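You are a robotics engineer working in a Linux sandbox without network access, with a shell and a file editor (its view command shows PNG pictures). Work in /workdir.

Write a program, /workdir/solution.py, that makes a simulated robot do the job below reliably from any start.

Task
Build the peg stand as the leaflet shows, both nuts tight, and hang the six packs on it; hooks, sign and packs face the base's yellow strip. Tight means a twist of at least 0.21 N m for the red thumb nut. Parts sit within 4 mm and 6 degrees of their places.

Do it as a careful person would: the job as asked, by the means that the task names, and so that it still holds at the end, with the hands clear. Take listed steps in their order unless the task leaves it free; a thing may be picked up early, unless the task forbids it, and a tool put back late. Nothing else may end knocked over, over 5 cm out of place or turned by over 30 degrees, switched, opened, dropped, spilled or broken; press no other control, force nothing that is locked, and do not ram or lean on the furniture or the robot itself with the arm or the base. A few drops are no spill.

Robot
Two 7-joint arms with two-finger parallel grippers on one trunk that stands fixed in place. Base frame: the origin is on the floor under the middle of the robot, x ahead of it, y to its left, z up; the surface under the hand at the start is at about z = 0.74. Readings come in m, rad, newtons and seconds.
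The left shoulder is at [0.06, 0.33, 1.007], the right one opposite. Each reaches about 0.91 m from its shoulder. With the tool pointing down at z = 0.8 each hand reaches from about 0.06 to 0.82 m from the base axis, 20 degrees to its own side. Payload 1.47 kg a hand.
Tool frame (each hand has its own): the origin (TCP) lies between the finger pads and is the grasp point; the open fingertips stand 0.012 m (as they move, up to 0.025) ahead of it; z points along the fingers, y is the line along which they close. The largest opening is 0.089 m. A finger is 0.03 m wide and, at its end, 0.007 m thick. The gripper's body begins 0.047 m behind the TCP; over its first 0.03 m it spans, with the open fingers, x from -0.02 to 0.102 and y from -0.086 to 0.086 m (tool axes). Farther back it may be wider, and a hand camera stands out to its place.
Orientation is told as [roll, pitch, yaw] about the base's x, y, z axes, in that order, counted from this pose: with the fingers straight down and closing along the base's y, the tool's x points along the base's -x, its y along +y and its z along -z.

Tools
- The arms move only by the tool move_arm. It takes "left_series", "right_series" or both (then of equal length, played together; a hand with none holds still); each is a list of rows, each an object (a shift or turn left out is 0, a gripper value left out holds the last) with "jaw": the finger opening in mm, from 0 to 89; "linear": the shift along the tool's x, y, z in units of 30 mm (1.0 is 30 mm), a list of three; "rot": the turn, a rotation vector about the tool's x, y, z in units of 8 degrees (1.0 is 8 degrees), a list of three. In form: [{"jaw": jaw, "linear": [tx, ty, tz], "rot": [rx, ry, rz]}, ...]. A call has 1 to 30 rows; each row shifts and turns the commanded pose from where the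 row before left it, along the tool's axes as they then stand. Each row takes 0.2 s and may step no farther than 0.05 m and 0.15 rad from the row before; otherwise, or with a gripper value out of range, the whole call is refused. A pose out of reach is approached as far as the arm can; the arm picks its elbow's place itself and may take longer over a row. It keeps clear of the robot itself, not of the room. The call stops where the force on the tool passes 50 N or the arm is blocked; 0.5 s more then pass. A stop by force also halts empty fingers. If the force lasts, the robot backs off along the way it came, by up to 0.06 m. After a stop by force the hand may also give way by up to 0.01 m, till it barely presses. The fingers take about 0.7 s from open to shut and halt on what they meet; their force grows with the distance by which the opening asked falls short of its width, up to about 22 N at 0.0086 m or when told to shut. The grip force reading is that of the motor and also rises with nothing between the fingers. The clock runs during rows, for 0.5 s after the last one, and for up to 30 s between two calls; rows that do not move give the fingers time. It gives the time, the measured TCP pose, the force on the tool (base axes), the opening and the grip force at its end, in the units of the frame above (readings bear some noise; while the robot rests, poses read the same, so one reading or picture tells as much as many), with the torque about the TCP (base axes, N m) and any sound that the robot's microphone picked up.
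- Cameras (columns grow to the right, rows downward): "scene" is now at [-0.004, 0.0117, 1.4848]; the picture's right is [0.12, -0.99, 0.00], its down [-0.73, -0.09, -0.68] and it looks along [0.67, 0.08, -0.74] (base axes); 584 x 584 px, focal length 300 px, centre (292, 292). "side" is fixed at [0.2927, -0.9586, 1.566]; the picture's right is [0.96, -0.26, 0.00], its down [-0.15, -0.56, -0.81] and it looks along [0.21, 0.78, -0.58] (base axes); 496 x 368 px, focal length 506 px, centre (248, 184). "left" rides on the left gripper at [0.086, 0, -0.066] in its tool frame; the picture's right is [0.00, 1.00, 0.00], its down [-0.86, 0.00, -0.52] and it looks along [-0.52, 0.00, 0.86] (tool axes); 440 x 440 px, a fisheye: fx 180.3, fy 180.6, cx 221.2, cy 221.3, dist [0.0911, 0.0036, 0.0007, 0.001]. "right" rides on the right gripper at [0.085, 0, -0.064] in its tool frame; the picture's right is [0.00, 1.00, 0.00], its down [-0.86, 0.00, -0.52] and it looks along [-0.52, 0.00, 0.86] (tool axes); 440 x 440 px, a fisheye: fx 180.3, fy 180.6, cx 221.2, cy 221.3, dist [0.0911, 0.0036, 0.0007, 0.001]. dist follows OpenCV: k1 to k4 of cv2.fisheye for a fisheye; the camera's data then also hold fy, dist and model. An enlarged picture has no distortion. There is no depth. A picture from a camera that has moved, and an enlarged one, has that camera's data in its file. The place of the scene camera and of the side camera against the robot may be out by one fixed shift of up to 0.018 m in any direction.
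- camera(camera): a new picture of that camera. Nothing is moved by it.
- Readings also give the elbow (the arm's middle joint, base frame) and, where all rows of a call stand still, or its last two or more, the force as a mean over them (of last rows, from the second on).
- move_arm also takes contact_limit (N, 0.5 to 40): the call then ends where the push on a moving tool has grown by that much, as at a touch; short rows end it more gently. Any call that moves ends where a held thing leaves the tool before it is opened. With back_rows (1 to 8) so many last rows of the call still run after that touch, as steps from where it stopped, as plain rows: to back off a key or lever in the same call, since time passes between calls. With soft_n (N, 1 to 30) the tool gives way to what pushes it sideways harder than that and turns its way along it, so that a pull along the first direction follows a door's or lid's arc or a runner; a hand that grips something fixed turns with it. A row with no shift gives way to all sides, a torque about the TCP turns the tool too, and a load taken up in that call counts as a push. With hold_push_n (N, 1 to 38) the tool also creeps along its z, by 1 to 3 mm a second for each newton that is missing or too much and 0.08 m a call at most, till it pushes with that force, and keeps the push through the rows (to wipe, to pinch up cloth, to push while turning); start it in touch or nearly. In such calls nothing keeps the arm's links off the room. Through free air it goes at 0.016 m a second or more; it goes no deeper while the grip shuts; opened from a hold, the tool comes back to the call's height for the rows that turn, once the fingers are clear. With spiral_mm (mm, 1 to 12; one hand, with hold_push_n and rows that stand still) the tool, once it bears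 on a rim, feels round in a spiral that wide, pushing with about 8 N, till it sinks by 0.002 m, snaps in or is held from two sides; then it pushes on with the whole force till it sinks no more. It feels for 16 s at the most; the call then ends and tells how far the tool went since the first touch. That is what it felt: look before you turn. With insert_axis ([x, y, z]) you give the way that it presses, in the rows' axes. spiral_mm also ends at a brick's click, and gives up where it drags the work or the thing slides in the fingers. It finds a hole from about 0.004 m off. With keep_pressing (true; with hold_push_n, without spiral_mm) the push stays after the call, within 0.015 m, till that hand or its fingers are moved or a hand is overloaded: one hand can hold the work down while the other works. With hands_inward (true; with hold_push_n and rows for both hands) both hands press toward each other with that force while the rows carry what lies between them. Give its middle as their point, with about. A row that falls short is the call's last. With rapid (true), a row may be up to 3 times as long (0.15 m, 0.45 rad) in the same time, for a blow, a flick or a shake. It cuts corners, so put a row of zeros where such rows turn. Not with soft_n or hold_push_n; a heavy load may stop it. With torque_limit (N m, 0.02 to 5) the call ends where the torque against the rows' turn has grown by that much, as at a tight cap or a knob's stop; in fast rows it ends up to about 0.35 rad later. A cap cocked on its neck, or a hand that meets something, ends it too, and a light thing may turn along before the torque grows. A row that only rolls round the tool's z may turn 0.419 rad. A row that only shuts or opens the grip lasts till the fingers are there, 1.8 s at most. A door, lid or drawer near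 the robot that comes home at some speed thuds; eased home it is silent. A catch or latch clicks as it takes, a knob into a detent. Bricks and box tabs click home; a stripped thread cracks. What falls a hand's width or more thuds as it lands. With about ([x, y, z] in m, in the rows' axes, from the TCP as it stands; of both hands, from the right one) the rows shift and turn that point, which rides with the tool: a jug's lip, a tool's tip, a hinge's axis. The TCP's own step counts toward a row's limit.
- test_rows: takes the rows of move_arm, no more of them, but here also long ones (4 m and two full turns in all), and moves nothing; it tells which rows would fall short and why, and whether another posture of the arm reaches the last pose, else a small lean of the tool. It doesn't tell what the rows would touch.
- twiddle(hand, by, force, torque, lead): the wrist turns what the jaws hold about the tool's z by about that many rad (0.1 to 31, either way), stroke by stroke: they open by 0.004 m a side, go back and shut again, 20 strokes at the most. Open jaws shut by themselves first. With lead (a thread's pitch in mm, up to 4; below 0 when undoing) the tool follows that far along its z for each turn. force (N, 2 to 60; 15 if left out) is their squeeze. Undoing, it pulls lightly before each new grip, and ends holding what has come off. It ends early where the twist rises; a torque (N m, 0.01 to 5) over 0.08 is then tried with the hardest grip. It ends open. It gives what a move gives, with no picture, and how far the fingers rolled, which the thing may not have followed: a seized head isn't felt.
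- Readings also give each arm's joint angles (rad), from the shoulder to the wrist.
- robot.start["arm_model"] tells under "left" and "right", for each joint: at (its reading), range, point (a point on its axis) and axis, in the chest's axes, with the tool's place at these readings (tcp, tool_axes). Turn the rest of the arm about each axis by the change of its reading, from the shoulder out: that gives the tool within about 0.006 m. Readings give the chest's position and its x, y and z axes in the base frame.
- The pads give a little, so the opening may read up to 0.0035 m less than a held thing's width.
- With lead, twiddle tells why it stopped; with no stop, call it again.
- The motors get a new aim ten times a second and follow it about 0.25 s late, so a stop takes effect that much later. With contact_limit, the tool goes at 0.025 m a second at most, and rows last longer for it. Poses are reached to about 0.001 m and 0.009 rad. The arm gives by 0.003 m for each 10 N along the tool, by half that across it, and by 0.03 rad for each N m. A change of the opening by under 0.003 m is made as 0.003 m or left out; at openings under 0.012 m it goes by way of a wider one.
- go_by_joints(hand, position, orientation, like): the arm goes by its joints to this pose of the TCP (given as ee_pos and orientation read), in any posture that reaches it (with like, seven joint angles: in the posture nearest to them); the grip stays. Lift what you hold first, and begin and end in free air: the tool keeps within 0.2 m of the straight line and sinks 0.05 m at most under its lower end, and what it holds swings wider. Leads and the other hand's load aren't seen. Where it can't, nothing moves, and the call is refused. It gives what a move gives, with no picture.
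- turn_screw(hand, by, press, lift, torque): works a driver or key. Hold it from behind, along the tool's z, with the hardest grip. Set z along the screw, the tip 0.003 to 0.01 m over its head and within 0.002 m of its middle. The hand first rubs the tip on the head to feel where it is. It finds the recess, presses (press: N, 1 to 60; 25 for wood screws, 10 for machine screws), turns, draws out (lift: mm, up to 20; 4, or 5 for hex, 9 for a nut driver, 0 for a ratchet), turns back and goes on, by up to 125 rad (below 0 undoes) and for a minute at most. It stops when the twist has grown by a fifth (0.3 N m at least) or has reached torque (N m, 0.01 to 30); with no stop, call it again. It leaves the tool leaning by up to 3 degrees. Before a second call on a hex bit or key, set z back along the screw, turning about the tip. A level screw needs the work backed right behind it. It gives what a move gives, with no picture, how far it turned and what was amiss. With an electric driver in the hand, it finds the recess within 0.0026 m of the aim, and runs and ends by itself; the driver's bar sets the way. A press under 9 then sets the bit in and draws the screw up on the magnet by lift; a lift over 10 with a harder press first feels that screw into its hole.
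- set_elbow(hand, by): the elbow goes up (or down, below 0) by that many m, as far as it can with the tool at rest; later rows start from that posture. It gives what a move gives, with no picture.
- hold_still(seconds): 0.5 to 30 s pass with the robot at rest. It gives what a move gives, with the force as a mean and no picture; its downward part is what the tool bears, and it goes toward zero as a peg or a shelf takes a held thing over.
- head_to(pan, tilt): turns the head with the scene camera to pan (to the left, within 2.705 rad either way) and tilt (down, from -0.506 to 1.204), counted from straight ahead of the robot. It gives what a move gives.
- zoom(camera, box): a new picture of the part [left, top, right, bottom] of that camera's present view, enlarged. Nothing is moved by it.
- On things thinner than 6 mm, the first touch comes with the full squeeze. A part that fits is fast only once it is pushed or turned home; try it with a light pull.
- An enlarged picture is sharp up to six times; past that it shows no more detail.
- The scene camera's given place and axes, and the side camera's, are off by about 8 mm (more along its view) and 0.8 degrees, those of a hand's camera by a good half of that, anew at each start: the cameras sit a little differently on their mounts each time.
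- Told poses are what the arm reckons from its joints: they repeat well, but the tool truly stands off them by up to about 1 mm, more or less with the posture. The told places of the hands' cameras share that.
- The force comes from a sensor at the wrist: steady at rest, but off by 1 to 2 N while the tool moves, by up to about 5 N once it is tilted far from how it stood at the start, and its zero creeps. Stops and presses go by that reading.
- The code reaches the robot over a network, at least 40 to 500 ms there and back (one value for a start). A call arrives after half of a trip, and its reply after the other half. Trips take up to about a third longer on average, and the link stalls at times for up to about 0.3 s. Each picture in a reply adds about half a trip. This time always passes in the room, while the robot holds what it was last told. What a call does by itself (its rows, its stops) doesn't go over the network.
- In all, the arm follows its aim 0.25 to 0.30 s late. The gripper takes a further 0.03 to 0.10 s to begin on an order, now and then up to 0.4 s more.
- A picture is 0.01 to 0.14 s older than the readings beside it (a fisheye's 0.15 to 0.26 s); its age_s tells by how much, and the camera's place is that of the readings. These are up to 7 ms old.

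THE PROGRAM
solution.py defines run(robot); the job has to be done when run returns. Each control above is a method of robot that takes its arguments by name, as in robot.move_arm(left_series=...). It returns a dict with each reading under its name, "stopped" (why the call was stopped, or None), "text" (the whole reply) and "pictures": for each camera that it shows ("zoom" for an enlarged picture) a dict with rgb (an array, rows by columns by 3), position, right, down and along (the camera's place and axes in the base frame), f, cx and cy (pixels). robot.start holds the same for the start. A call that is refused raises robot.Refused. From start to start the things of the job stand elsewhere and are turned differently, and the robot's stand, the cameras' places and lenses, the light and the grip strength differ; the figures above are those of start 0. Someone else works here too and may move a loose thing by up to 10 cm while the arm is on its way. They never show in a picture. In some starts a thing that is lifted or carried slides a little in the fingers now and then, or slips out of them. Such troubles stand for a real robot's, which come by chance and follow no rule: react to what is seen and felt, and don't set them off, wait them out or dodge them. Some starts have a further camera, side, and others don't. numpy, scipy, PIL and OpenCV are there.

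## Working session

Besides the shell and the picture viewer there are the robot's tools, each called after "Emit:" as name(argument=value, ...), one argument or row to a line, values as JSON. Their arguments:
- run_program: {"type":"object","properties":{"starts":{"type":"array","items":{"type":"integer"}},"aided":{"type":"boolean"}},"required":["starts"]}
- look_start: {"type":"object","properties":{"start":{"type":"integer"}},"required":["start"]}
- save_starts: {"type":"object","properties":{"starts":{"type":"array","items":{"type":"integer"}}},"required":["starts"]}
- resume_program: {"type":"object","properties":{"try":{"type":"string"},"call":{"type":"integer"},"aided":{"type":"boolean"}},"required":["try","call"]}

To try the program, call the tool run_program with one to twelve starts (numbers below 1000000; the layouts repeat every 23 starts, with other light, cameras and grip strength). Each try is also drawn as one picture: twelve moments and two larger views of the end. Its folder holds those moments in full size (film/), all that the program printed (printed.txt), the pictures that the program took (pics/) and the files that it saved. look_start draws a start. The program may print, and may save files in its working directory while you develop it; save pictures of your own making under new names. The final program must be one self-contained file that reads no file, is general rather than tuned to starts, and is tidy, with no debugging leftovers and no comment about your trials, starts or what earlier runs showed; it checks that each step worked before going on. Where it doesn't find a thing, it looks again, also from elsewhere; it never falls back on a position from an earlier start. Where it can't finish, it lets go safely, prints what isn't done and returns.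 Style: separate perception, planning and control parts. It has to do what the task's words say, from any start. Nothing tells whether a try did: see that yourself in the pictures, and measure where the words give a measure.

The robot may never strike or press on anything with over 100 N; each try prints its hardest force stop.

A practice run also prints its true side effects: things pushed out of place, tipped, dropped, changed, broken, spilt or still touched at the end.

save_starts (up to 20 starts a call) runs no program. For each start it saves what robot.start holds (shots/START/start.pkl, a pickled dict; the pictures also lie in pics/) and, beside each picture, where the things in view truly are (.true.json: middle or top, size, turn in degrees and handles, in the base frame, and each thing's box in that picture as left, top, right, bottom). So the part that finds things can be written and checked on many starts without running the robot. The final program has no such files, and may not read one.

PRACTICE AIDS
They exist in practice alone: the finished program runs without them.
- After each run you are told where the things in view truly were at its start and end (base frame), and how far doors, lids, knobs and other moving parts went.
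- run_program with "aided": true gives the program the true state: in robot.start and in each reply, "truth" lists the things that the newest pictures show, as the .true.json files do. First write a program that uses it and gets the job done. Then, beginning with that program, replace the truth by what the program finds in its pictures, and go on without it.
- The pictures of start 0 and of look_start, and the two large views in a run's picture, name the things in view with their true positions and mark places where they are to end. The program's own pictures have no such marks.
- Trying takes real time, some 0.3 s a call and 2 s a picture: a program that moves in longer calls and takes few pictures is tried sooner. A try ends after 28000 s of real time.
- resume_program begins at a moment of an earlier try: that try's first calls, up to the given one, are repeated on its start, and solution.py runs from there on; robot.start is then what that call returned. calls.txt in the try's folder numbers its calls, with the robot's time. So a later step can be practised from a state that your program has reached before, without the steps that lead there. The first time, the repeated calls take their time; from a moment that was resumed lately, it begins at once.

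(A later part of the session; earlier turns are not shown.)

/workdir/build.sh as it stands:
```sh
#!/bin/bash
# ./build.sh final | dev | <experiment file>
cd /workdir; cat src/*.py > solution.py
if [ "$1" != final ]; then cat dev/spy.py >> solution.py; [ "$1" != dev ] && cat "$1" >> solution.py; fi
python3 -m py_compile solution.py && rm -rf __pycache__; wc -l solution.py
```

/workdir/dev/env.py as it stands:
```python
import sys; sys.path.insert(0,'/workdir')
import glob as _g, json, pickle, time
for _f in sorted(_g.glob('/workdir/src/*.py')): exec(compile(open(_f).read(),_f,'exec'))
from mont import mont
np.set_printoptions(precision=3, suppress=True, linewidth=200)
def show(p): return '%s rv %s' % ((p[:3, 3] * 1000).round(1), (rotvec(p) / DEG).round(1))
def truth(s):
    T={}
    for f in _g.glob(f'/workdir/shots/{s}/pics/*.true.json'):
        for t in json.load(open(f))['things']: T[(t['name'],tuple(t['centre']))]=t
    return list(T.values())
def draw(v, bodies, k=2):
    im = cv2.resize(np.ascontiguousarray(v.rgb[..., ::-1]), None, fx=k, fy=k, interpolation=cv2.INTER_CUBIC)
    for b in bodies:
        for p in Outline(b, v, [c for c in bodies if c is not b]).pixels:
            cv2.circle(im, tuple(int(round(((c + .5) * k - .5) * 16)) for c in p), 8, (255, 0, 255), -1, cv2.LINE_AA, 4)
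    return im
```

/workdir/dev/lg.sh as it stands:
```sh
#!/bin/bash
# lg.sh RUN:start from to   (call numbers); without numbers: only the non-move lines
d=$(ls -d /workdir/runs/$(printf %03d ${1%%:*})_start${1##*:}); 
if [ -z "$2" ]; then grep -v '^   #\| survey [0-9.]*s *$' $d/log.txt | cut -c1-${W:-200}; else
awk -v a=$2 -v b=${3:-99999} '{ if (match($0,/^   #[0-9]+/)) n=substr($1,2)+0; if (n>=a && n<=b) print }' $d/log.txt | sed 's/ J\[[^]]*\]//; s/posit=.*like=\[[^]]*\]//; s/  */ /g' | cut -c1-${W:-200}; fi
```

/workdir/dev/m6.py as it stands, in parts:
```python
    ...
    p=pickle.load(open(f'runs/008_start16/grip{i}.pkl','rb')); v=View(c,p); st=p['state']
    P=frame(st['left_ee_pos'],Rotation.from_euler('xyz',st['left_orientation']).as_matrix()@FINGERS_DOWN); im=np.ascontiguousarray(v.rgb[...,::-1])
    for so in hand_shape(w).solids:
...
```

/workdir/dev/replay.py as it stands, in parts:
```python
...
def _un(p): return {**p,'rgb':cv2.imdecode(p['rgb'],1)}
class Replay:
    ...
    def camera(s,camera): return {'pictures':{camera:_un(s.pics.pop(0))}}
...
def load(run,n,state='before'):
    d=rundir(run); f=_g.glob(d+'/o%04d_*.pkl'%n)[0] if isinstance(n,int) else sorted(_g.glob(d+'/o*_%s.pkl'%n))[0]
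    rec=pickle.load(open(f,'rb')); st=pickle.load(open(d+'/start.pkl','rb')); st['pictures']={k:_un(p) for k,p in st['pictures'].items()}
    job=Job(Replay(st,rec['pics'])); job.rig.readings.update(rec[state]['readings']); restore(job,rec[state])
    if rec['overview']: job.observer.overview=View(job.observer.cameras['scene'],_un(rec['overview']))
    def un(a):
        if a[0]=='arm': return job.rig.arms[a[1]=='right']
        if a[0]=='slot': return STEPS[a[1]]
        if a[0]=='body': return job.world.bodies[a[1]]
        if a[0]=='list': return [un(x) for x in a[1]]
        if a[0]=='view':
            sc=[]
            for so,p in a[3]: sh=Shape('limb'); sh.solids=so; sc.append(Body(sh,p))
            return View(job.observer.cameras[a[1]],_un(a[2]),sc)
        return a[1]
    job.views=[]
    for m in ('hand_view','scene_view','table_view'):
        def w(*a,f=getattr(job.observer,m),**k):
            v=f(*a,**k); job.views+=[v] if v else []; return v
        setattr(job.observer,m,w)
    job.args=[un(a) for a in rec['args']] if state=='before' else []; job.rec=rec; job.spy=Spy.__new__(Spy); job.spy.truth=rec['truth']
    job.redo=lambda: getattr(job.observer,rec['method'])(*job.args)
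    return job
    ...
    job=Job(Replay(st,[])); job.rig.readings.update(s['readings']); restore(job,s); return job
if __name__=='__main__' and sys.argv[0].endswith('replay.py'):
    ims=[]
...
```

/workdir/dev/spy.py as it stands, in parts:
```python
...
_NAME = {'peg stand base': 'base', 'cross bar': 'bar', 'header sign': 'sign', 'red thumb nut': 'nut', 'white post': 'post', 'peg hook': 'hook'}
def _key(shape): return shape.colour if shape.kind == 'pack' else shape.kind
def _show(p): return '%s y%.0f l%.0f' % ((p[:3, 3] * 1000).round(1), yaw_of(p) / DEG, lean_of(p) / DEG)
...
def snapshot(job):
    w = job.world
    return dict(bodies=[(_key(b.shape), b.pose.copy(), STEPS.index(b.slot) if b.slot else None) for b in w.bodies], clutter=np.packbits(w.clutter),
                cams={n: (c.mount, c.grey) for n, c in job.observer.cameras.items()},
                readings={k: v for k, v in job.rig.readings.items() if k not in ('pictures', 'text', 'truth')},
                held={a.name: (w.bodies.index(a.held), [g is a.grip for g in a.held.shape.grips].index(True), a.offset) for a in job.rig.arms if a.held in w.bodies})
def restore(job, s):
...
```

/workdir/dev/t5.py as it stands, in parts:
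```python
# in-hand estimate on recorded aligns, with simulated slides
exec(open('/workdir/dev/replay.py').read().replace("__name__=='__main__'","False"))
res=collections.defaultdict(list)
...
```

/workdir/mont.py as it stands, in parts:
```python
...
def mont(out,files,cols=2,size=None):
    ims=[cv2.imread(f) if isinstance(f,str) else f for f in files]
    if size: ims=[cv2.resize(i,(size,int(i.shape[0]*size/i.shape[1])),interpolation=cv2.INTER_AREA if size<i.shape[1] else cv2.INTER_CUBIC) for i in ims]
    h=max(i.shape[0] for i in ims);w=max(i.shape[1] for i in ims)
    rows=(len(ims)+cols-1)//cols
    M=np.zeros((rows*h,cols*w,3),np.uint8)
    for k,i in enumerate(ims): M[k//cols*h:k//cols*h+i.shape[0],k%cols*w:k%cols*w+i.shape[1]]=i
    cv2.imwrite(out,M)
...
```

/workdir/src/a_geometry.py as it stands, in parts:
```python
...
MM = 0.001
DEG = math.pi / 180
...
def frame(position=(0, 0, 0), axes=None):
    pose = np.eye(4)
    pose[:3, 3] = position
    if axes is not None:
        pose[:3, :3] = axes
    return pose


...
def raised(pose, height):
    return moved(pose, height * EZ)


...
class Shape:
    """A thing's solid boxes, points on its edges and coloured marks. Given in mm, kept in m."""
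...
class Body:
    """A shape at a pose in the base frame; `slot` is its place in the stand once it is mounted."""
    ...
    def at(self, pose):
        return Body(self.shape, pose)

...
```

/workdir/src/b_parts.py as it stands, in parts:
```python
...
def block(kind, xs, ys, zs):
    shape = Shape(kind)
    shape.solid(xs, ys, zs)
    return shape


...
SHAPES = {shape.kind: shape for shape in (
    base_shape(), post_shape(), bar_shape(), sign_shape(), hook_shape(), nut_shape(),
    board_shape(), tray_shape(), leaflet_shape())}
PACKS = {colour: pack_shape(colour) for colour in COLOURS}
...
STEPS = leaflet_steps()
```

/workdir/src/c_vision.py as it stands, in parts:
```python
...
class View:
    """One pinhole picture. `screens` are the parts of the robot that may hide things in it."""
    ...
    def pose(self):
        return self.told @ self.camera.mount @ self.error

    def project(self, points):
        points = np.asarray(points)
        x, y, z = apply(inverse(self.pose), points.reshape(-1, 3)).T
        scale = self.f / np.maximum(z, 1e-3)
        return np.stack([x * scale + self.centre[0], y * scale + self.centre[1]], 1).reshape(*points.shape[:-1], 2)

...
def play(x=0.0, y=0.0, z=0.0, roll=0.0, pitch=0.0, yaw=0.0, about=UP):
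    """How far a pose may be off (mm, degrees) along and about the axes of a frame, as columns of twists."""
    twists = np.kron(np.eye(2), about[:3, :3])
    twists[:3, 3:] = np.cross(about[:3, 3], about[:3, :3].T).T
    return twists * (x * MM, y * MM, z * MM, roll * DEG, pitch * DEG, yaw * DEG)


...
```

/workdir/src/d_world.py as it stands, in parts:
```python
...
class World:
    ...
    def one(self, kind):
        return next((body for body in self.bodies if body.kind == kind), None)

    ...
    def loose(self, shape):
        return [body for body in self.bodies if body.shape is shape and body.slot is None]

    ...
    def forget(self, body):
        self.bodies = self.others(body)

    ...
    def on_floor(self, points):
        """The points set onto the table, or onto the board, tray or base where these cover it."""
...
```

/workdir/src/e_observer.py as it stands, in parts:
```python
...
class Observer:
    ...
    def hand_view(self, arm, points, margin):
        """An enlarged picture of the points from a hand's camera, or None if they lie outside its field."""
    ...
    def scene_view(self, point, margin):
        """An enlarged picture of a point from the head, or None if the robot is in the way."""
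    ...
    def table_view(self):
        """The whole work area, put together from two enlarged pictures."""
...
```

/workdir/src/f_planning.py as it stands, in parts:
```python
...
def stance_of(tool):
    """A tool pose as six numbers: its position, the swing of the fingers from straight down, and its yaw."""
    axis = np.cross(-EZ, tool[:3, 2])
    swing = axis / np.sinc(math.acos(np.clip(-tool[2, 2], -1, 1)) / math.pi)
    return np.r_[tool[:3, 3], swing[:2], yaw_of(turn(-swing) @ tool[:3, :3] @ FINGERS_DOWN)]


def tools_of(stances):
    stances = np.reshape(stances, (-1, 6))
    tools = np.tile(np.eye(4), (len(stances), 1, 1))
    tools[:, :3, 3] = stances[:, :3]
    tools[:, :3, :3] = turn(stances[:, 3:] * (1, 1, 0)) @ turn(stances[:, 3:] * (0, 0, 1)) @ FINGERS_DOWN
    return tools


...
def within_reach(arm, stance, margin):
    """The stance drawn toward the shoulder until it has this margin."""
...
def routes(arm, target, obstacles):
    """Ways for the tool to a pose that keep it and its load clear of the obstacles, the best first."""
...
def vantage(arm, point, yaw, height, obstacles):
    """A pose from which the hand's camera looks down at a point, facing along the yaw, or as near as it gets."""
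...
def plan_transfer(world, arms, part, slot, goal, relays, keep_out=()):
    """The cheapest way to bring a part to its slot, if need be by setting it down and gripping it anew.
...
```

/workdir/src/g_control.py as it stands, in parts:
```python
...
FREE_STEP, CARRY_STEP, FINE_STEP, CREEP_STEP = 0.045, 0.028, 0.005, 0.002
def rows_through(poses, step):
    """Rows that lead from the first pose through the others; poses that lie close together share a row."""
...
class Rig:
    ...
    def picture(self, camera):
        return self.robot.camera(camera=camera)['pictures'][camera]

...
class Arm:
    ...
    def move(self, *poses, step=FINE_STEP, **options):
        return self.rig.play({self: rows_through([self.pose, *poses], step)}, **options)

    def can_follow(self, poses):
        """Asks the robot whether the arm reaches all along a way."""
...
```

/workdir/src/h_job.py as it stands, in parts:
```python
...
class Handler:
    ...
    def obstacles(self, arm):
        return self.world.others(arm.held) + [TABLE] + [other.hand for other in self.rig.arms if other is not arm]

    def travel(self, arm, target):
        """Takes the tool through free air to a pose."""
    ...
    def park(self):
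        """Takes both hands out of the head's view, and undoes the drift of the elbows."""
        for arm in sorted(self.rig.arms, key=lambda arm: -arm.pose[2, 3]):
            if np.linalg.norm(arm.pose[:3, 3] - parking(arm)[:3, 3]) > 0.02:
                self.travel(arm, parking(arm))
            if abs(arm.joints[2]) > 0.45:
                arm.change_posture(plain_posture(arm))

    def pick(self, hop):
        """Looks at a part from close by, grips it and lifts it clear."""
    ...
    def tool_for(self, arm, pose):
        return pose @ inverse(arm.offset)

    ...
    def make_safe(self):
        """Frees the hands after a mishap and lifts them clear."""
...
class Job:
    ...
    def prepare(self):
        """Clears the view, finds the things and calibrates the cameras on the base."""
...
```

```bash
cd /workdir && W=170 dev/lg.sh 22:292 424 450; echo; W=170 dev/lg.sh 22:280 480 500; grep -h "slid" runs/022_start28[01]/log.txt runs/022_start29*/log.txt | grep -o "o[0-9]* align.*slid[^/]*/[0-9]*" | awk '{print}' | head -0
```

```text
 #424 879s R 1 [ 502. -342.3 886.9] y5 t0 F[ 0.6 0.7 -1. ] w67.2 
 #425 882s R 11 conta=6 [ 502.4 -342.3 831.4] y5 t0 F[ 0.3 0.9 -0.8] w66.8 
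 #426 883s R 1 conta=6 [ 502.2 -341.8 832.5] y5 t0 F[ 0.7 0.5 -0.8] w67.2 
 #427 884s R 1 jaw53 [ 502.3 -341.9 832.6] y5 t0 F[ 0.7 0.5 -0.7] w55.5 
 #428 885s R 4 [ 502.1 -342. 867.5] y5 t0 F[ 0.6 0.4 -1.3] w55.5 
 #430 891s R 25 [411.8 47.6 899.6] y-11 t0 F[ 0.6 0.9 -0.9] w53.2 row 21: the held thing left the tool 
front pink pack: the pack slipped
 #431 892s R 1 jaw67 [411.7 47.7 899.6] y-11 t0 F[ 0.2 0.8 -0.8] w66.8 
 #433 895s R 15 [ 466.1 -566. 1067.5] y-90 t0 F[ 0.1 0.9 -1.1] w66.8 
 #434 898s R go_by_joints [ 465.8 -566.4 1067.2] y-90 t0 F[ 0.6 0.5 -1.2] w66.8 
 o0434 survey 0.9s 
== front pink pack #436 898s cpu 43s
 HOP right pink [370.4 23.3 740. ] y-91 l0 -> [545.7 21.7 800. ] y-107 l0 final grip [ 0. -3.5 88.1] y90 t0
 #437 900s R 1 jaw67 [ 465.7 -566.3 1067.6] y-90 t0 F[ 0.3 0.5 -1. ] w67.2 
 #439 904s R 15 [368.3 24.2 883.5] y-2 t1 F[ 0.4 0.6 -1.1] w67.2 
 o0439 inspect 0.1s pink e[-0.8 1.3 -0.4] a-0 t0/0
 #442 905s R 1 [365.7 22.8 881.7] y-2 t0 F[ 0.1 0.4 -0.9] w66.8 
 #443 908s R 11 conta=6 [364.8 24.2 828.4] y-2 t0 F[-0.1 0.5 -0.4] w67.2 
 #444 908s R 1 conta=6 [365.1 22.9 827. ] y-2 t0 F[ 0.3 0.4 -0.7] w66.8 
 #445 909s R 1 conta=6 [366.1 23.7 828.4] y-2 t0 F[ 0.2 0.6 -0.7] w67.2 
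 #446 910s R 1 conta=6 [365. 24. 827.5] y-2 t0 F[ 0.1 0.6 -1. ] w66.8 
 #447 911s R 1 jaw53 [365. 24.1 827.5] y-2 t0 F[ 0.1 0.4 -1.1] w55.5 
 #448 912s R 4 [365.3 24.3 862.5] y-2 t0 F[ 0.1 0.6 -1.3] w55.5 
 #450 914s R 6 [500.9 35.5 875.3] y-17 t1 F[-0.2 1.1 -1.2] w55.5 
 o0450 align 0.2s slid[-2.4 -0.1 5.6]/0 pink e[ 0.2 0.6 -0.5] a0 t0/1; hook e[-2. 1.4 2.5] a-1 t5/2

 #480 1029s R 19 [488.1 39.5 891.9] y-3 t0 F[0.1 0.7 0.3] w66.9 
 o0480 inspect 0.1s pink e[ 0.4 0.1 -0.5] a0 t0/0
 #483 1030s R 1 [489.6 39.3 892. ] y-3 t0 F[0.1 0.6 0.1] w66.9 
 #484 1033s R 11 conta=6 [489.4 39.3 838. ] y-3 t0 F[0. 0.7 0.4] w66.9 
 #485 1034s R 1 jaw53 [489.5 39.2 838.1] y-3 t0 F[0. 0.6 0.6] w55.7 
 #486 1036s R 4 [489.2 38.9 873.2] y-3 t0 F[ 0.2 0.7 -0.2] w55.7 
 #488 1037s R 1 [492.1 39.3 881.1] y-3 t3 F[ 0. 0.6 -0.1] w55.7 
 o0488 align 0.2s MISHAP pink e[-75.4 3.2 6.6] a1 t12/1; hook e[-1.6 -0.2 1.5] a-1 t3/2
front pink pack: the place of the front pink pack is not to be seen
 #491 1038s R 12 conta=3 [492.8 38.6 876.4] y-3 t3 F[ 0.4 0.6 -0.1] w52.8 row 1: the held thing left the tool 
 #492 1040s R 1 jaw67 [492.7 38.9 876.5] y-3 t3 F[0.1 0.6 0. ] w66.9 
 #494 1045s R 19 [ 467. -563.8 1066.9] y-90 t0 F[ 0. 0.4 -0.1] w66.9 
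 o0494 survey 0.7s 
== front pink pack #496 1045s cpu 55s
front pink pack: no part for the front pink pack is found within reach
 o0496 survey 0.3s 
== front pink pack #498 1045s cpu 56s
front pink pack: no part for the front pink pack is found within reach
 o0498 survey 0.3s 
== front pink pack #500 1045s cpu 57s
front pink pack: no part for the front pink pack is found within reach
 o0500 survey 0.3s 
Not done: front pink pack, front blue pack
END #502 1045s cpu 58s real 1355s
```

```bash
cd /workdir
cat > dev/x_drop.py <<'E'

def experiment(spy, job):
    job.prepare(); w, h, ob = job.world, job.handler, job.observer
    rng = np.random.default_rng(int(1e4 * abs(spy.start['left_ee_pos'][0])))
    order = [STEPS[k] for k in (4, 1, 10, 5, 8, 3, 11, 7, 6, 2, 12, 13)]
    done = []
    for n, slot in enumerate(order):
        try:
            spy.truth = []; before = ob.table_view(); t0 = list(spy.truth)
            goal = w.one('base').pose @ slot.pose
            plans = [plan_transfer(w, job.rig.arms, p, slot, goal, False) for p in w.loose(slot.shape) if p not in done]
            cost, hop = min(plans, key=lambda p: p[0])
            if not np.isfinite(cost) or not h.pick(hop): print('skip', slot.name); h.park(); continue
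            arm, part = hop.arm, hop.part
            target = h.tool_for(arm, raised(hop.target @ slot.entry[0], 0.012))
            way = next(x for x in routes(arm, target, h.obstacles(arm)) if arm.can_follow(x))
            rows = rows_through(way, CARRY_STEP); k = max(1, int(len(rows) * rng.uniform(0.15, 0.95)))
            rows = rows[:k + 3]; rows[max(0, len(rows) - 3)]['jaw'] = hop.grip.width + 25
            job.rig.play({arm: rows}); at = part.pose.copy(); arm.held = None; w.forget(part)
            spy.hold_still(seconds=1.5)
            arm.move(tools_of(within_reach(arm, stance_of(raised(arm.pose, 0.06)), 0.005))[0], step=0.02); h.park()
            spy.truth = []; after = ob.table_view(); t1 = list(spy.truth)
            mine = [t for t in t1 if _NAME.get(t['name'], t['name'].split()[0]) == _key(part.shape) and all(np.linalg.norm(b.middle - t['centre']) > .012 for b in w.bodies if b.shape is part.shape) and all(np.linalg.norm(b.position - t['centre']) > .012 for b in done)]
            print('DROP', n, _key(part.shape), _show(at), '->', [(np.round(t['centre'], 3).tolist(), t['yaw'], t['tilt']) for t in mine])
            point = (np.array(mine[0]['centre']) if mine else w.on_floor([at[:3, 3]])[0]) + rng.normal(size=3) * 0.006
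            snap_ = snapshot(job); r = part.shape.radius
            tmp = Body(block('x', (-r / MM, r / MM), (-r / MM, r / MM), (-20, min(r / MM, 60))), frame(point)); w.bodies.append(tmp)
            arm = job.rig.arms[int(point[1] < 0)]
            views = [ob.scene_view(point, r + 0.035)]
            for yaw in (0, 90, 270):
                try:
                    h.travel(arm, vantage(arm, point, arm.sign * yaw * DEG, 0.09 + 0.7 * r, w.bodies)); views.append(ob.hand_view(arm, point, r + 0.035))
                except Mishap as m: print(m)
            w.forget(tmp); h.park()
            d = lambda v: (v.camera.name, {**v.picture, 'rgb': cv2.imencode('.jpg', v.picture['rgb'], [1, 96])[1]}, [(b.shape.solids, b.pose) for b in v.screens])
            pickle.dump(dict(key=_key(part.shape), at=at, point=point, truth=mine, all=spy.truth, world=snap_, before=d(before), after=d(after), views=[d(v) for v in views if v], done=[(b.position, b.key) for b in done]), open('d%02d.pkl' % n, 'wb'))
            mark = Body(part.shape, frame(mine[0]['centre'] if mine else point)); mark.key = _key(part.shape); done.append(mark)
        except (Mishap, StopIteration, ValueError) as m:
            print('mishap', slot.name, repr(m)); h.make_safe(); h.park()
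E
./build.sh dev/x_drop.py
```

```text
2228 solution.py
```

Emit:
run_program(
  starts=[234,239,244,248,251],
  aided=true,
)

```text
start 234: the program ran to its end; ended at 706 s after 425 calls; force stops 0; side effects: none; picture: runs/023_start234/film.png
truly, at the start (base frame, m): peg stand base middle [0.553, 0.037, 0.762], turned -92.0 degrees; white post middle [0.59, 0.36, 0.842], turned -89.0 degrees; white post middle [0.592, 0.27, 0.842], turned -89.0 degrees; cross bar middle [0.307, 0.128, 0.748], turned -93.0 degrees; header sign middle [0.402, -0.003, 0.766], turned -107.0 degrees; peg hook middle [0.48, 0.372, 0.775], turned -89.0 degrees; green hand wipes pack middle [0.469, -0.277, 0.798], turned -88.0 degrees; green hand wipes pack middle [0.599, -0.367, 0.798], turned -93.0 degrees; peg hook middle [0.481, 0.312, 0.775], turned -89.0 degrees; pink face wipes pack middle [0.469, -0.367, 0.798], turned -88.0 degrees; pink face wipes pack middle [0.534, -0.277, 0.798], turned -93.0 degrees; peg hook middle [0.482, 0.252, 0.775], turned -89.0 degrees; blue lens wipes pack middle [0.599, -0.277, 0.798], turned -88.0 degrees; blue lens wipes pack middle [0.534, -0.367, 0.798], turned -93.0 degrees; red thumb nut middle [0.463, 0.432, 0.748], turned 1.0 degrees; red thumb nut middle [0.418, 0.426, 0.748], turned 114.0 degrees
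truly, at the end (base frame, m): peg stand base middle [0.553, 0.037, 0.762], turned -92.0 degrees; white post middle [0.625, 0.168, 0.763], turned -158.0 degrees; white post middle [0.59, 0.082, 0.84], turned -37.0 degrees; cross bar middle [0.46, 0.078, 0.754], turned -95.0 degrees; header sign middle [0.526, 0.032, 0.756], turned -93.0 degrees; peg hook middle [0.472, 0.258, 0.772], turned -136.0 degrees; green hand wipes pack middle [0.384, 0.143, 0.751], turned -63.0 degrees; green hand wipes pack middle [0.445, 0.01, 0.787], turned 90.0 degrees; peg hook middle [0.613, 0.189, 0.751], turned -109.0 degrees; pink face wipes pack middle [0.469, -0.367, 0.798], turned -88.0 degrees; pink face wipes pack middle [0.52, -0.115, 0.778], turned -92.0 degrees; peg hook middle [0.468, 0.103, 0.765], turned 63.0 degrees; blue lens wipes pack middle [0.613, -0.165, 0.751], turned 90.0 degrees; blue lens wipes pack middle [0.534, -0.367, 0.798], turned -93.0 degrees; red thumb nut middle [0.463, 0.432, 0.748], turned 1.0 degrees; red thumb nut middle [0.418, 0.426, 0.748], turned 114.0 degrees

start 239: the program ran to its end; ended at 846 s after 462 calls; force stops 0; side effects: none; picture: runs/023_start239/film.png
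truly, at the start (base frame, m): peg stand base middle [0.551, 0.085, 0.762], turned -75.0 degrees; white post middle [0.56, 0.41, 0.842], turned -90.0 degrees; white post middle [0.56, 0.32, 0.842], turned -90.0 degrees; cross bar middle [0.297, 0.054, 0.748], turned 96.0 degrees; header sign middle [0.392, 0.069, 0.766], turned -88.0 degrees; peg hook middle [0.45, 0.425, 0.775], turned -90.0 degrees; green hand wipes pack middle [0.442, -0.199, 0.798], turned -73.0 degrees; green hand wipes pack middle [0.592, -0.251, 0.798], turned -78.0 degrees; peg hook middle [0.45, 0.365, 0.775], turned -90.0 degrees; pink face wipes pack middle [0.466, -0.286, 0.798], turned -73.0 degrees; pink face wipes pack middle [0.505, -0.182, 0.798], turned -78.0 degrees; peg hook middle [0.45, 0.305, 0.775], turned -90.0 degrees; blue lens wipes pack middle [0.568, -0.164, 0.798], turned -73.0 degrees; blue lens wipes pack middle [0.529, -0.268, 0.798], turned -78.0 degrees; red thumb nut middle [0.318, 0.289, 0.754], turned 88.0 degrees; red thumb nut middle [0.403, 0.503, 0.748], turned 60.0 degrees
truly, at the end (base frame, m): peg stand base middle [0.551, 0.085, 0.762], turned -75.0 degrees; white post middle [0.512, 0.151, 0.76], turned 25.0 degrees; white post middle [0.639, -0.091, 0.773], turned 105.0 degrees; cross bar middle [0.487, 0.081, 0.758], turned 102.0 degrees; header sign middle [0.505, 0.076, 0.773], turned -74.0 degrees; peg hook middle [0.424, 0.16, 0.75], turned 9.0 degrees; green hand wipes pack middle [0.465, -0.237, 0.772], turned -18.0 degrees; green hand wipes pack middle [0.465, -0.032, 0.764], turned 103.0 degrees; peg hook middle [0.536, 0.186, 0.77], turned -44.0 degrees; pink face wipes pack middle [0.466, -0.296, 0.798], turned -68.0 degrees; pink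 face wipes pack middle [0.467, -0.116, 0.768], turned -44.0 degrees; peg hook middle [0.632, 0.103, 0.759], turned -37.0 degrees; blue lens wipes pack middle [0.583, -0.083, 0.776], turned -83.0 degrees; blue lens wipes pack middle [0.529, -0.269, 0.798], turned -78.0 degrees; red thumb nut middle [0.318, 0.289, 0.754], turned 88.0 degrees; red thumb nut middle [0.487, 0.254, 0.748], turned 173.0 degrees

start 244: the program ran to its end; ended at 674 s after 433 calls; force stops 1, the hardest at 50 N; side effects: none; picture: runs/023_start244/film.png
truly, at the start (base frame, m): peg stand base middle [0.548, 0.042, 0.762], turned -93.0 degrees; white post middle [0.554, 0.389, 0.842], turned -90.0 degrees; white post middle [0.553, 0.299, 0.842], turned -90.0 degrees; cross bar middle [0.367, -0.008, 0.748], turned -101.0 degrees; header sign middle [0.435, 0.07, 0.766], turned -90.0 degrees; peg hook middle [0.443, 0.404, 0.775], turned -90.0 degrees; green hand wipes pack middle [0.532, -0.257, 0.798], turned -64.0 degrees; green hand wipes pack middle [0.687, -0.286, 0.798], turned -69.0 degrees; peg hook middle [0.443, 0.344, 0.775], turned -90.0 degrees; pink face wipes pack middle [0.568, -0.34, 0.798], turned -64.0 degrees; pink face wipes pack middle [0.591, -0.231, 0.798], turned -69.0 degrees; peg hook middle [0.443, 0.284, 0.775], turned -90.0 degrees; blue lens wipes pack middle [0.65, -0.204, 0.798], turned -64.0 degrees; blue lens wipes pack middle [0.628, -0.313, 0.798], turned -69.0 degrees; red thumb nut middle [0.444, 0.503, 0.748], turned -126.0 degrees; red thumb nut middle [0.673, 0.451, 0.748], turned 42.0 degrees
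truly, at the end (base frame, m): peg stand base middle [0.548, 0.042, 0.762], turned -93.0 degrees; white post middle [0.514, 0.286, 0.842], turned -100.0 degrees; white post middle [0.662, -0.015, 0.748], turned -107.0 degrees; cross bar middle [0.468, 0.036, 0.753], turned -93.0 degrees; header sign middle [0.565, 0.046, 0.794], turned -93.0 degrees; peg hook middle [0.454, 0.153, 0.75], turned 91.0 degrees; green hand wipes pack middle [0.527, 0.078, 0.793], turned -102.0 degrees; green hand wipes pack middle [0.573, 0.105, 0.761], turned 169.0 degrees; peg hook middle [0.501, 0.218, 0.75], turned -159.0 degrees; pink face wipes pack middle [0.565, 0.019, 0.761], turned -103.0 degrees; pink face wipes pack middle [0.591, -0.231, 0.798], turned -69.0 degrees; peg hook middle [0.442, 0.283, 0.775], turned -90.0 degrees; blue lens wipes pack middle [0.569, -0.129, 0.768], turned 83.0 degrees; blue lens wipes pack middle [0.628, -0.313, 0.798], turned -69.0 degrees; red thumb nut middle [0.506, 0.476, 0.748], turned -114.0 degrees; red thumb nut middle [0.673, 0.451, 0.748], turned 42.0 degrees

start 248: the program ran to its end; ended at 718 s after 455 calls; force stops 0; side effects: pegs post was dropped, not set down; pegs bar was dropped, not set down; pegs post was dropped, not set down; picture: runs/023_start248/film.png
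truly, at the start (base frame, m): peg stand base middle [0.56, 0.023, 0.762], turned -82.0 degrees; white post middle [0.558, 0.383, 0.842], turned -89.0 degrees; white post middle [0.56, 0.293, 0.842], turned -89.0 degrees; cross bar middle [0.342, 0.06, 0.748], turned 87.0 degrees; header sign middle [0.403, 0.034, 0.766], turned -85.0 degrees; peg hook middle [0.448, 0.396, 0.775], turned -89.0 degrees; green hand wipes pack middle [0.438, -0.238, 0.798], turned -83.0 degrees; green hand wipes pack middle [0.576, -0.316, 0.798], turned -88.0 degrees; peg hook middle [0.449, 0.336, 0.775], turned -89.0 degrees; pink face wipes pack middle [0.446, -0.328, 0.798], turned -83.0 degrees; pink face wipes pack middle [0.503, -0.232, 0.798], turned -88.0 degrees; peg hook middle [0.45, 0.276, 0.775], turned -89.0 degrees; blue lens wipes pack middle [0.568, -0.227, 0.798], turned -83.0 degrees; blue lens wipes pack middle [0.511, -0.322, 0.798], turned -88.0 degrees; red thumb nut middle [0.66, 0.381, 0.748], turned -5.0 degrees; red thumb nut middle [0.605, 0.277, 0.748], turned -179.0 degrees
truly, at the end (base frame, m): peg stand base middle [0.56, 0.023, 0.762], turned -82.0 degrees; white post middle [0.641, 0.237, 0.748], turned -173.0 degrees; white post middle [0.562, 0.122, 0.758], turned 6.0 degrees; cross bar middle [0.548, 0.03, 0.768], turned 100.0 degrees; header sign middle [0.504, 0.055, 0.791], turned -79.0 degrees; peg hook middle [0.47, 0.2, 0.75], turned 36.0 degrees; green hand wipes pack middle [0.461, -0.092, 0.751], turned 2.0 degrees; green hand wipes pack middle [0.554, -0.199, 0.798], turned 18.0 degrees; peg hook middle [0.574, 0.622, 0.75], turned 106.0 degrees; pink face wipes pack middle [0.446, -0.328, 0.798], turned -83.0 degrees; pink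 face wipes pack middle [0.49, -0.029, 0.763], turned 177.0 degrees; peg hook middle [0.497, 0.156, 0.759], turned -90.0 degrees; blue lens wipes pack middle [0.541, -0.125, 0.796], turned -80.0 degrees; blue lens wipes pack middle [0.511, -0.322, 0.798], turned -88.0 degrees; red thumb nut middle [0.7, 0.388, 0.754], turned -38.0 degrees; red thumb nut middle [0.602, 0.281, 0.748], turned 173.0 degrees

start 251: the program ran to its end; ended at 789 s after 448 calls; force stops 0; side effects: none; picture: runs/023_start251/film.png
truly, at the start (base frame, m): peg stand base middle [0.626, 0.025, 0.762], turned -88.0 degrees; white post middle [0.744, 0.368, 0.842], turned -92.0 degrees; white post middle [0.74, 0.278, 0.842], turned -92.0 degrees; cross bar middle [0.487, 0.035, 0.748], turned -100.0 degrees; header sign middle [0.417, -0.029, 0.766], turned -92.0 degrees; peg hook middle [0.634, 0.387, 0.775], turned -92.0 degrees; green hand wipes pack middle [0.509, -0.265, 0.798], turned -96.0 degrees; green hand wipes pack middle [0.625, -0.373, 0.798], turned -101.0 degrees; peg hook middle [0.632, 0.327, 0.775], turned -92.0 degrees; pink face wipes pack middle [0.496, -0.354, 0.798], turned -96.0 degrees; pink face wipes pack middle [0.573, -0.274, 0.798], turned -101.0 degrees; peg hook middle [0.63, 0.267, 0.775], turned -92.0 degrees; blue lens wipes pack middle [0.638, -0.284, 0.798], turned -96.0 degrees; blue lens wipes pack middle [0.56, -0.364, 0.798], turned -101.0 degrees; red thumb nut middle [0.689, 0.464, 0.748], turned -8.0 degrees; red thumb nut middle [0.495, 0.267, 0.748], turned 161.0 degrees
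truly, at the end (base frame, m): peg stand base middle [0.626, 0.025, 0.762], turned -88.0 degrees; white post middle [0.712, 0.077, 0.748], turned 89.0 degrees; white post middle [0.675, 0.109, 0.758], turned -166.0 degrees; cross bar middle [0.487, 0.035, 0.748], turned -100.0 degrees; header sign middle [0.543, -0.011, 0.758], turned -87.0 degrees; peg hook middle [0.486, 0.413, 0.75], turned 82.0 degrees; green hand wipes pack middle [0.586, 0.052, 0.804], turned -93.0 degrees; green hand wipes pack middle [0.621, -0.135, 0.76], turned -1.0 degrees; peg hook middle [0.594, 0.191, 0.751], turned -121.0 degrees; pink face wipes pack middle [0.496, -0.354, 0.798], turned -96.0 degrees; pink face wipes pack middle [0.533, -0.079, 0.775], turned -131.0 degrees; peg hook middle [0.622, 0.186, 0.75], turned 137.0 degrees; blue lens wipes pack middle [0.653, -0.016, 0.761], turned 123.0 degrees; blue lens wipes pack middle [0.561, -0.364, 0.798], turned -101.0 degrees; red thumb nut middle [0.639, 0.658, 0.748], turned -8.0 degrees; red thumb nut middle [0.492, 0.267, 0.748], turned 163.0 degrees
```

```bash
cd /workdir; grep -h "DROP\|mishap\|skip" runs/023_*/log.txt | cut -c1-150; cat > dev/drops.py <<'E'
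exec(open('/workdir/dev/replay.py').read().replace("__name__=='__main__'","False"))
def sample(f):
    d=pickle.load(open(f,'rb')); st=pickle.load(open(f.rsplit('/',1)[0]+'/start.pkl','rb')); st['pictures']={k:_un(p) for k,p in st['pictures'].items()}
    job=Job(Replay(st,[])); job.rig.readings.update(d['world']['readings']); restore(job,d['world'])
    def un(a):
        sc=[]
        for so,p in a[2]: sh=Shape('limb'); sh.solids=so; sc.append(Body(sh,p))
        return View(job.observer.cameras[a[0]],_un(a[1]),sc)
    d['before'],d['after'],d['views']=un(d['before']),un(d['after']),[un(v) for v in d['views']]
    d['shape']=SHAPES.get(d['key']) or PACKS[d['key']]; d['job']=job; d['name']=f[-11:-4]
    return d
FILES=sorted(_g.glob('/workdir/runs/023_*/d*.pkl'))
E
python3 - <<'E'
exec(open('/workdir/dev/drops.py').read())
ims=[]
for f in FILES:
    d=pickle.load(open(f,'rb'))
    if d['key']=='hook':
        d=sample(f); ims+=[cv2.resize(np.ascontiguousarray(v.rgb[...,::-1]),(220,220),interpolation=cv2.INTER_AREA) for v in d['views'][:2]]
print(len(ims)); mont('/tmp/a.png',ims,6)
E
```

```text
DROP 0 hook [538.4 160.6 950.2] y-91 l1 -> [([0.615, 0.193, 0.752], -18.0, 90)]
DROP 1 post [582.5 184.  831.2] y-92 l0 -> [([0.547, 0.231, 0.842], -91.0, 0)]
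DROP 2 green [495.  114.4 801.8] y-113 l3 -> [([0.407, 0.13, 0.755], -99.0, 99)]
DROP 3 hook [523.1 264.6 950.4] y-91 l1 -> [([0.464, 0.256, 0.767], -145.0, 172)]
skip left nut
DROP 5 bar [516.4  59.4 904.8] y88 l0 -> [([0.461, 0.078, 0.754], -95.0, 2)]
DROP 6 pink [ 517.1 -126.4  798.7] y-93 l0 -> [([0.521, -0.109, 0.779], -92.0, 78)]
DROP 7 sign [592.9  34.2 951.5] y-92 l0 -> [([0.523, 0.032, 0.756], -93.0, 101)]
DROP 8 hook [567.5  39.3 911.4] y-91 l1 -> [([0.47, 0.105, 0.768], -152.0, 60)]
DROP 9 post [592.   28.6 831.4] y60 l3 -> [([0.625, 0.168, 0.763], -158.0, 88), ([0.59, 0.082, 0.84], -37.0, 0)]
DROP 10 blue [ 537.7 -135.4  824.1] y127 l0 -> [([0.613, -0.165, 0.751], 90.0, 90)]
DROP 11 green [530.3  25.7 828.2] y-168 l10 -> [([0.384, 0.143, 0.751], -63.0, 90), ([0.445, 0.01, 0.787], 90.0, 89)]
DROP 0 hook [567.8 172.5 948.4] y-75 l0 -> [([0.511, 0.207, 0.771], -95.0, 49)]
DROP 1 post [547.3 230.3 830.3] y-76 l0 -> [([0.514, 0.151, 0.761], 22.0, 90)]
DROP 2 green [444.9 -99.7 823.2] y-73 l0 -> [([0.464, -0.236, 0.772], -78.0, 90)]
DROP 3 hook [481.3 281.3 951.1] y-82 l1 -> [([0.413, 0.156, 0.751], 2.0, 63), ([0.536, 0.186, 0.77], -44.0, 40)]
DROP 4 nut [557.2 221.6 953.4] y83 l1 -> [([0.487, 0.254, 0.748], 173.0, 0)]
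DROP 5 bar [539.5  87.9 922.3] y103 l0 -> [([0.488, 0.081, 0.758], 102.0, 0)]
DROP 6 pink [501.2  -9.8 798.7] y-76 l0 -> [([0.466, -0.116, 0.768], -44.0, 80)]
DROP 7 sign [581.1  95.7 945.2] y-75 l0 -> [([0.549, 0.088, 0.788], -77.0, 4)]
DROP 8 hook [609.4  17.7 950.5] y-75 l0 -> [([0.536, 0.186, 0.77], -44.0, 41), ([0.632, 0.103, 0.759], -37.0, 180)]
DROP 9 post [624.1 -29.  805.7] y105 l0 -> [([0.638, -0.09, 0.774], 105.0, 110)]
DROP 10 blue [518.3  -6.5 798.7] y-75 l0 -> [([0.584, -0.082, 0.777], -85.0, 74)]
DROP 11 green [538.4   3.1 800.9] y143 l15 -> [([0.465, -0.032, 0.764], 103.0, 113)]
DROP 0 hook [580.9 138.6 950.1] y-93 l0 -> [([0.501, 0.218, 0.75], -159.0, 90)]
DROP 1 post [533.  237.4 829.6] y-92 l0 -> [([0.514, 0.286, 0.842], -99.0, 0)]
DROP 2 green [541.3  55.4 891.2] y-158 l9 -> [([0.573, 0.105, 0.761], 169.0, 90)]
DROP 3 hook [508.1 213.5 951. ] y-93 l1 -> [([0.456, 0.15, 0.75], -66.0, 90)]
DROP 4 nut [443.8 503.7 940.9] y-136 l0 -> [([0.506, 0.476, 0.748], -114.0, 180)]
DROP 5 bar [588.5  41.  954. ] y87 l0 -> [([0.468, 0.036, 0.753], -93.0, 145)]
DROP 6 pink [492.9  44.2 845.9] y-93 l0 -> [([0.563, 0.02, 0.761], -103.0, 90)]
DROP 7 sign [588.5  39.5 951.6] y-93 l0 -> [([0.556, 0.048, 0.794], -92.0, 0)]
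mishap hook for the blue packs Mishap('the left hand was stopped')
DROP 9 post [577.   33.8 830.6] y60 l3 -> [([0.662, -0.015, 0.748], -107.0, 90)]
DROP 10 blue [ 628.6 -118.1  824.5] y25 l0 -> [([0.569, -0.129, 0.768], 83.0, 90)]
DROP 11 green [490.2 113.8 798.3] y-109 l2 -> [([0.527, 0.078, 0.793], -102.0, 50)]
DROP 0 hook [512.7 235.7 950.3] y-87 l1 -> [([0.574, 0.622, 0.75], 106.0, 90)]
DROP 1 post [552.  194.2 830.1] y-82 l0 -> [([0.641, 0.235, 0.748], -161.0, 90)]
DROP 2 green [ 460.1 -108.8  798.1] y-82 l1 -> [([0.461, -0.092, 0.751], 3.0, 90)]
DROP 3 hook [555.1 114.6 902.2] y-84 l2 -> [([0.508, 0.151, 0.76], -89.0, 0)]
DROP 4 nut [595.5 201.7 951.5] y-128 l0 -> [([0.7, 0.388, 0.754], -38.0, 90)]
DROP 5 bar [600.6  28.8 954.3] y98 l0 -> [([0.55, 0.031, 0.769], 99.0, 4)]
DROP 6 pink [486.2  29.9 799.5] y-162 l0 -> [([0.439, 0.027, 0.798], -174.0, 45)]
DROP 7 sign [540.1  31.2 898. ] y-82 l0 -> [([0.506, 0.044, 0.793], -78.0, 5)]
DROP 8 hook [541.  124.  950.7] y-84 l1 -> [([0.47, 0.2, 0.75], 36.0, 90)]
DROP 9 post [593.9 123.3 831. ] y47 l7 -> [([0.562, 0.122, 0.758], 6.0, 90)]
DROP 10 blue [ 531.7 -108.9  798.5] y-82 l0 -> [([0.541, -0.125, 0.796], -80.0, 51)]
DROP 11 green [ 549.7 -175.1  800. ] y38 l0 -> [([0.554, -0.199, 0.798], 18.0, 0)]
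DROP 0 hook [662.1 243.6 950.4] y-92 l2 -> [([0.598, 0.187, 0.752], -128.0, 90)]
DROP 1 post [661.4 155.7 805.3] y-178 l0 -> [([0.686, 0.187, 0.83], -80.0, 0)]
DROP 2 green [565.4 103.  797.7] y-88 l0 -> [([0.559, 0.051, 0.804], -88.0, 0)]
DROP 3 hook [660.8 160.  874.1] y-92 l1 -> [([0.622, 0.186, 0.75], 137.0, 179)]
DROP 4 nut [681.1 393.5 952.8] y52 l0 -> [([0.639, 0.658, 0.748], -8.0, 0)]
mishap cross bar Mishap('the left hand was stopped')
DROP 6 pink [572.  -58.6 799.1] y-92 l0 -> [([0.57, -0.122, 0.804], -97.0, 0)]
DROP 7 sign [552.2   0.6 870.3] y-90 l0 -> [([0.543, -0.011, 0.758], -87.0, 93)]
DROP 8 hook [662.3 315.5 949.4] y-93 l1 -> [([0.486, 0.413, 0.75], 82.0, 90)]
DROP 9 post [703.2 120.9 831.5] y179 l0 -> [([0.712, 0.077, 0.748], 89.0, 90), ([0.675, 0.109, 0.758], -163.0, 90)]
DROP 10 blue [558.1 -88.1 798.7] y176 l0 -> [([0.653, -0.016, 0.761], 123.0, 90)]
DROP 11 green [ 636.1 -201.6  807.5] y48 l28 -> [([0.586, 0.052, 0.804], -93.0, 0), ([0.621, -0.135, 0.76], -1.0, 81)]
28
```

View /tmp/a.png

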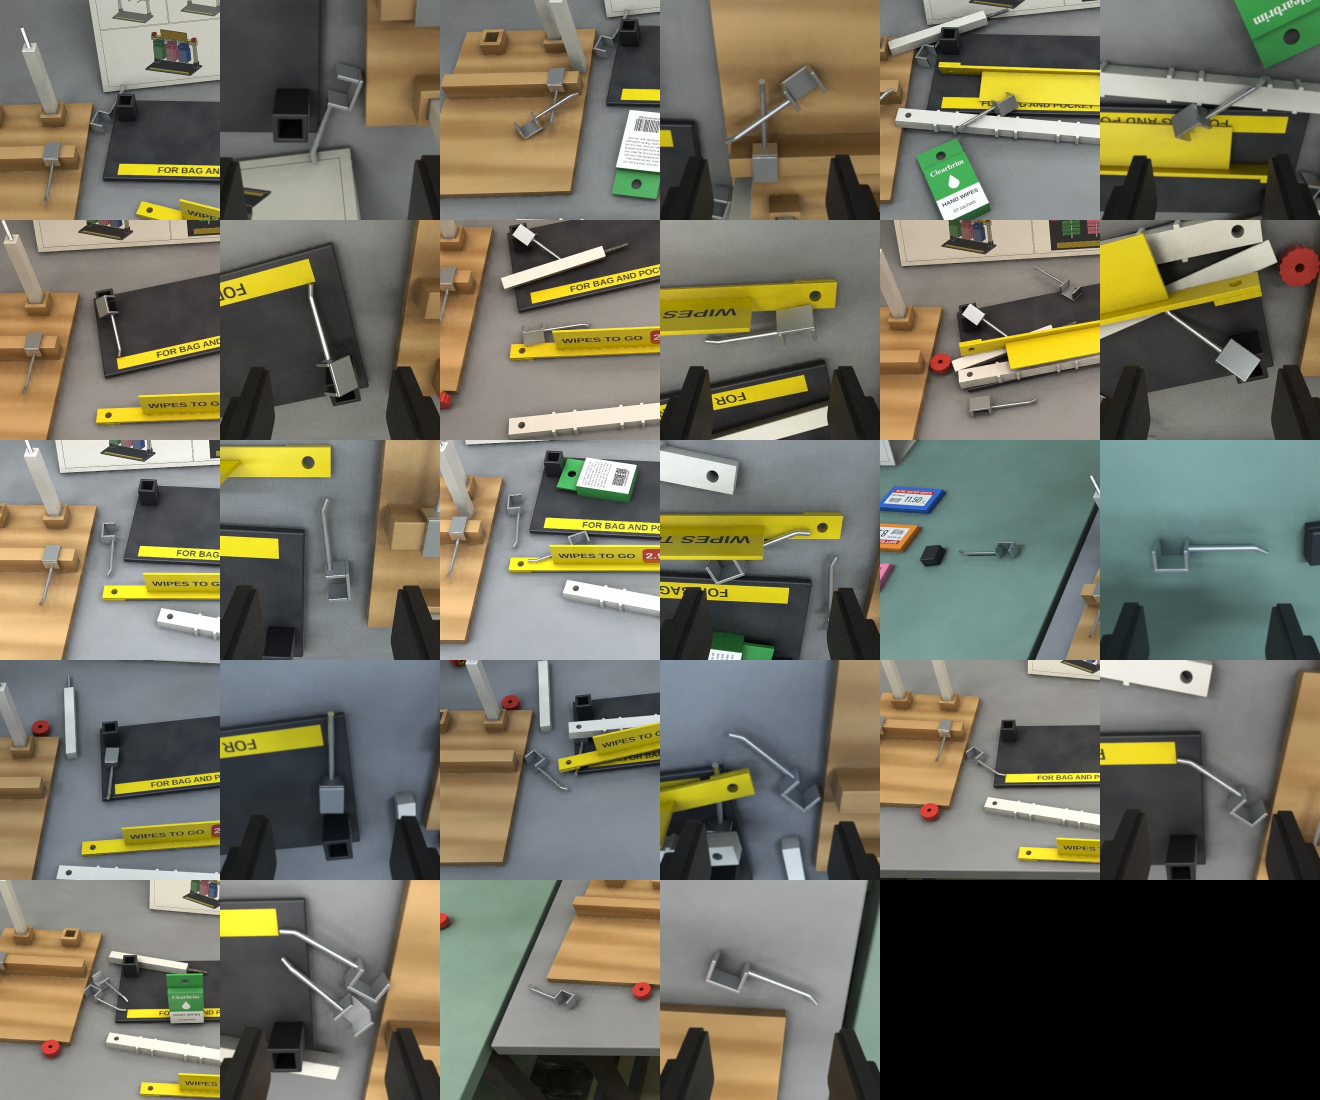

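```bash
cd /workdir && python3 - <<'E'
exec(open('/workdir/dev/drops.py').read())
ims=[]
for f in FILES:
    d=pickle.load(open(f,'rb'))
    if d['key'] in('hook','post') and len(ims)<24:
        d=sample(f); a,b=d['after'],d['before']
        ch=np.abs(np.log((a.smooth+12)/(b.smooth+12))).max(2)
        u,v=a.project(d['point']).astype(int); v=np.clip(v,80,500); u=np.clip(u,80,1080)
        ims.append(cv2.resize(cv2.cvtColor(np.clip(ch[v-80:v+80,u-80:u+80]*600,0,255).astype(np.uint8),cv2.COLOR_GRAY2BGR),(200,200)))
        if len(ims)%4==1: print(np.percentile(ch,[50,90,97]), a.size)
mont('/tmp/a.png',ims[:18],6)
E
```

```text
[0.  0.  0.1] [1168  584]
[0.  0.  0.1] [1168  584]
[0.  0.  0.5] [1168  584]
[0.  0.  0.1] [1168  584]
[0.  0.  0.1] [1168  584]
[0. 0. 0.] [1168  584]
```

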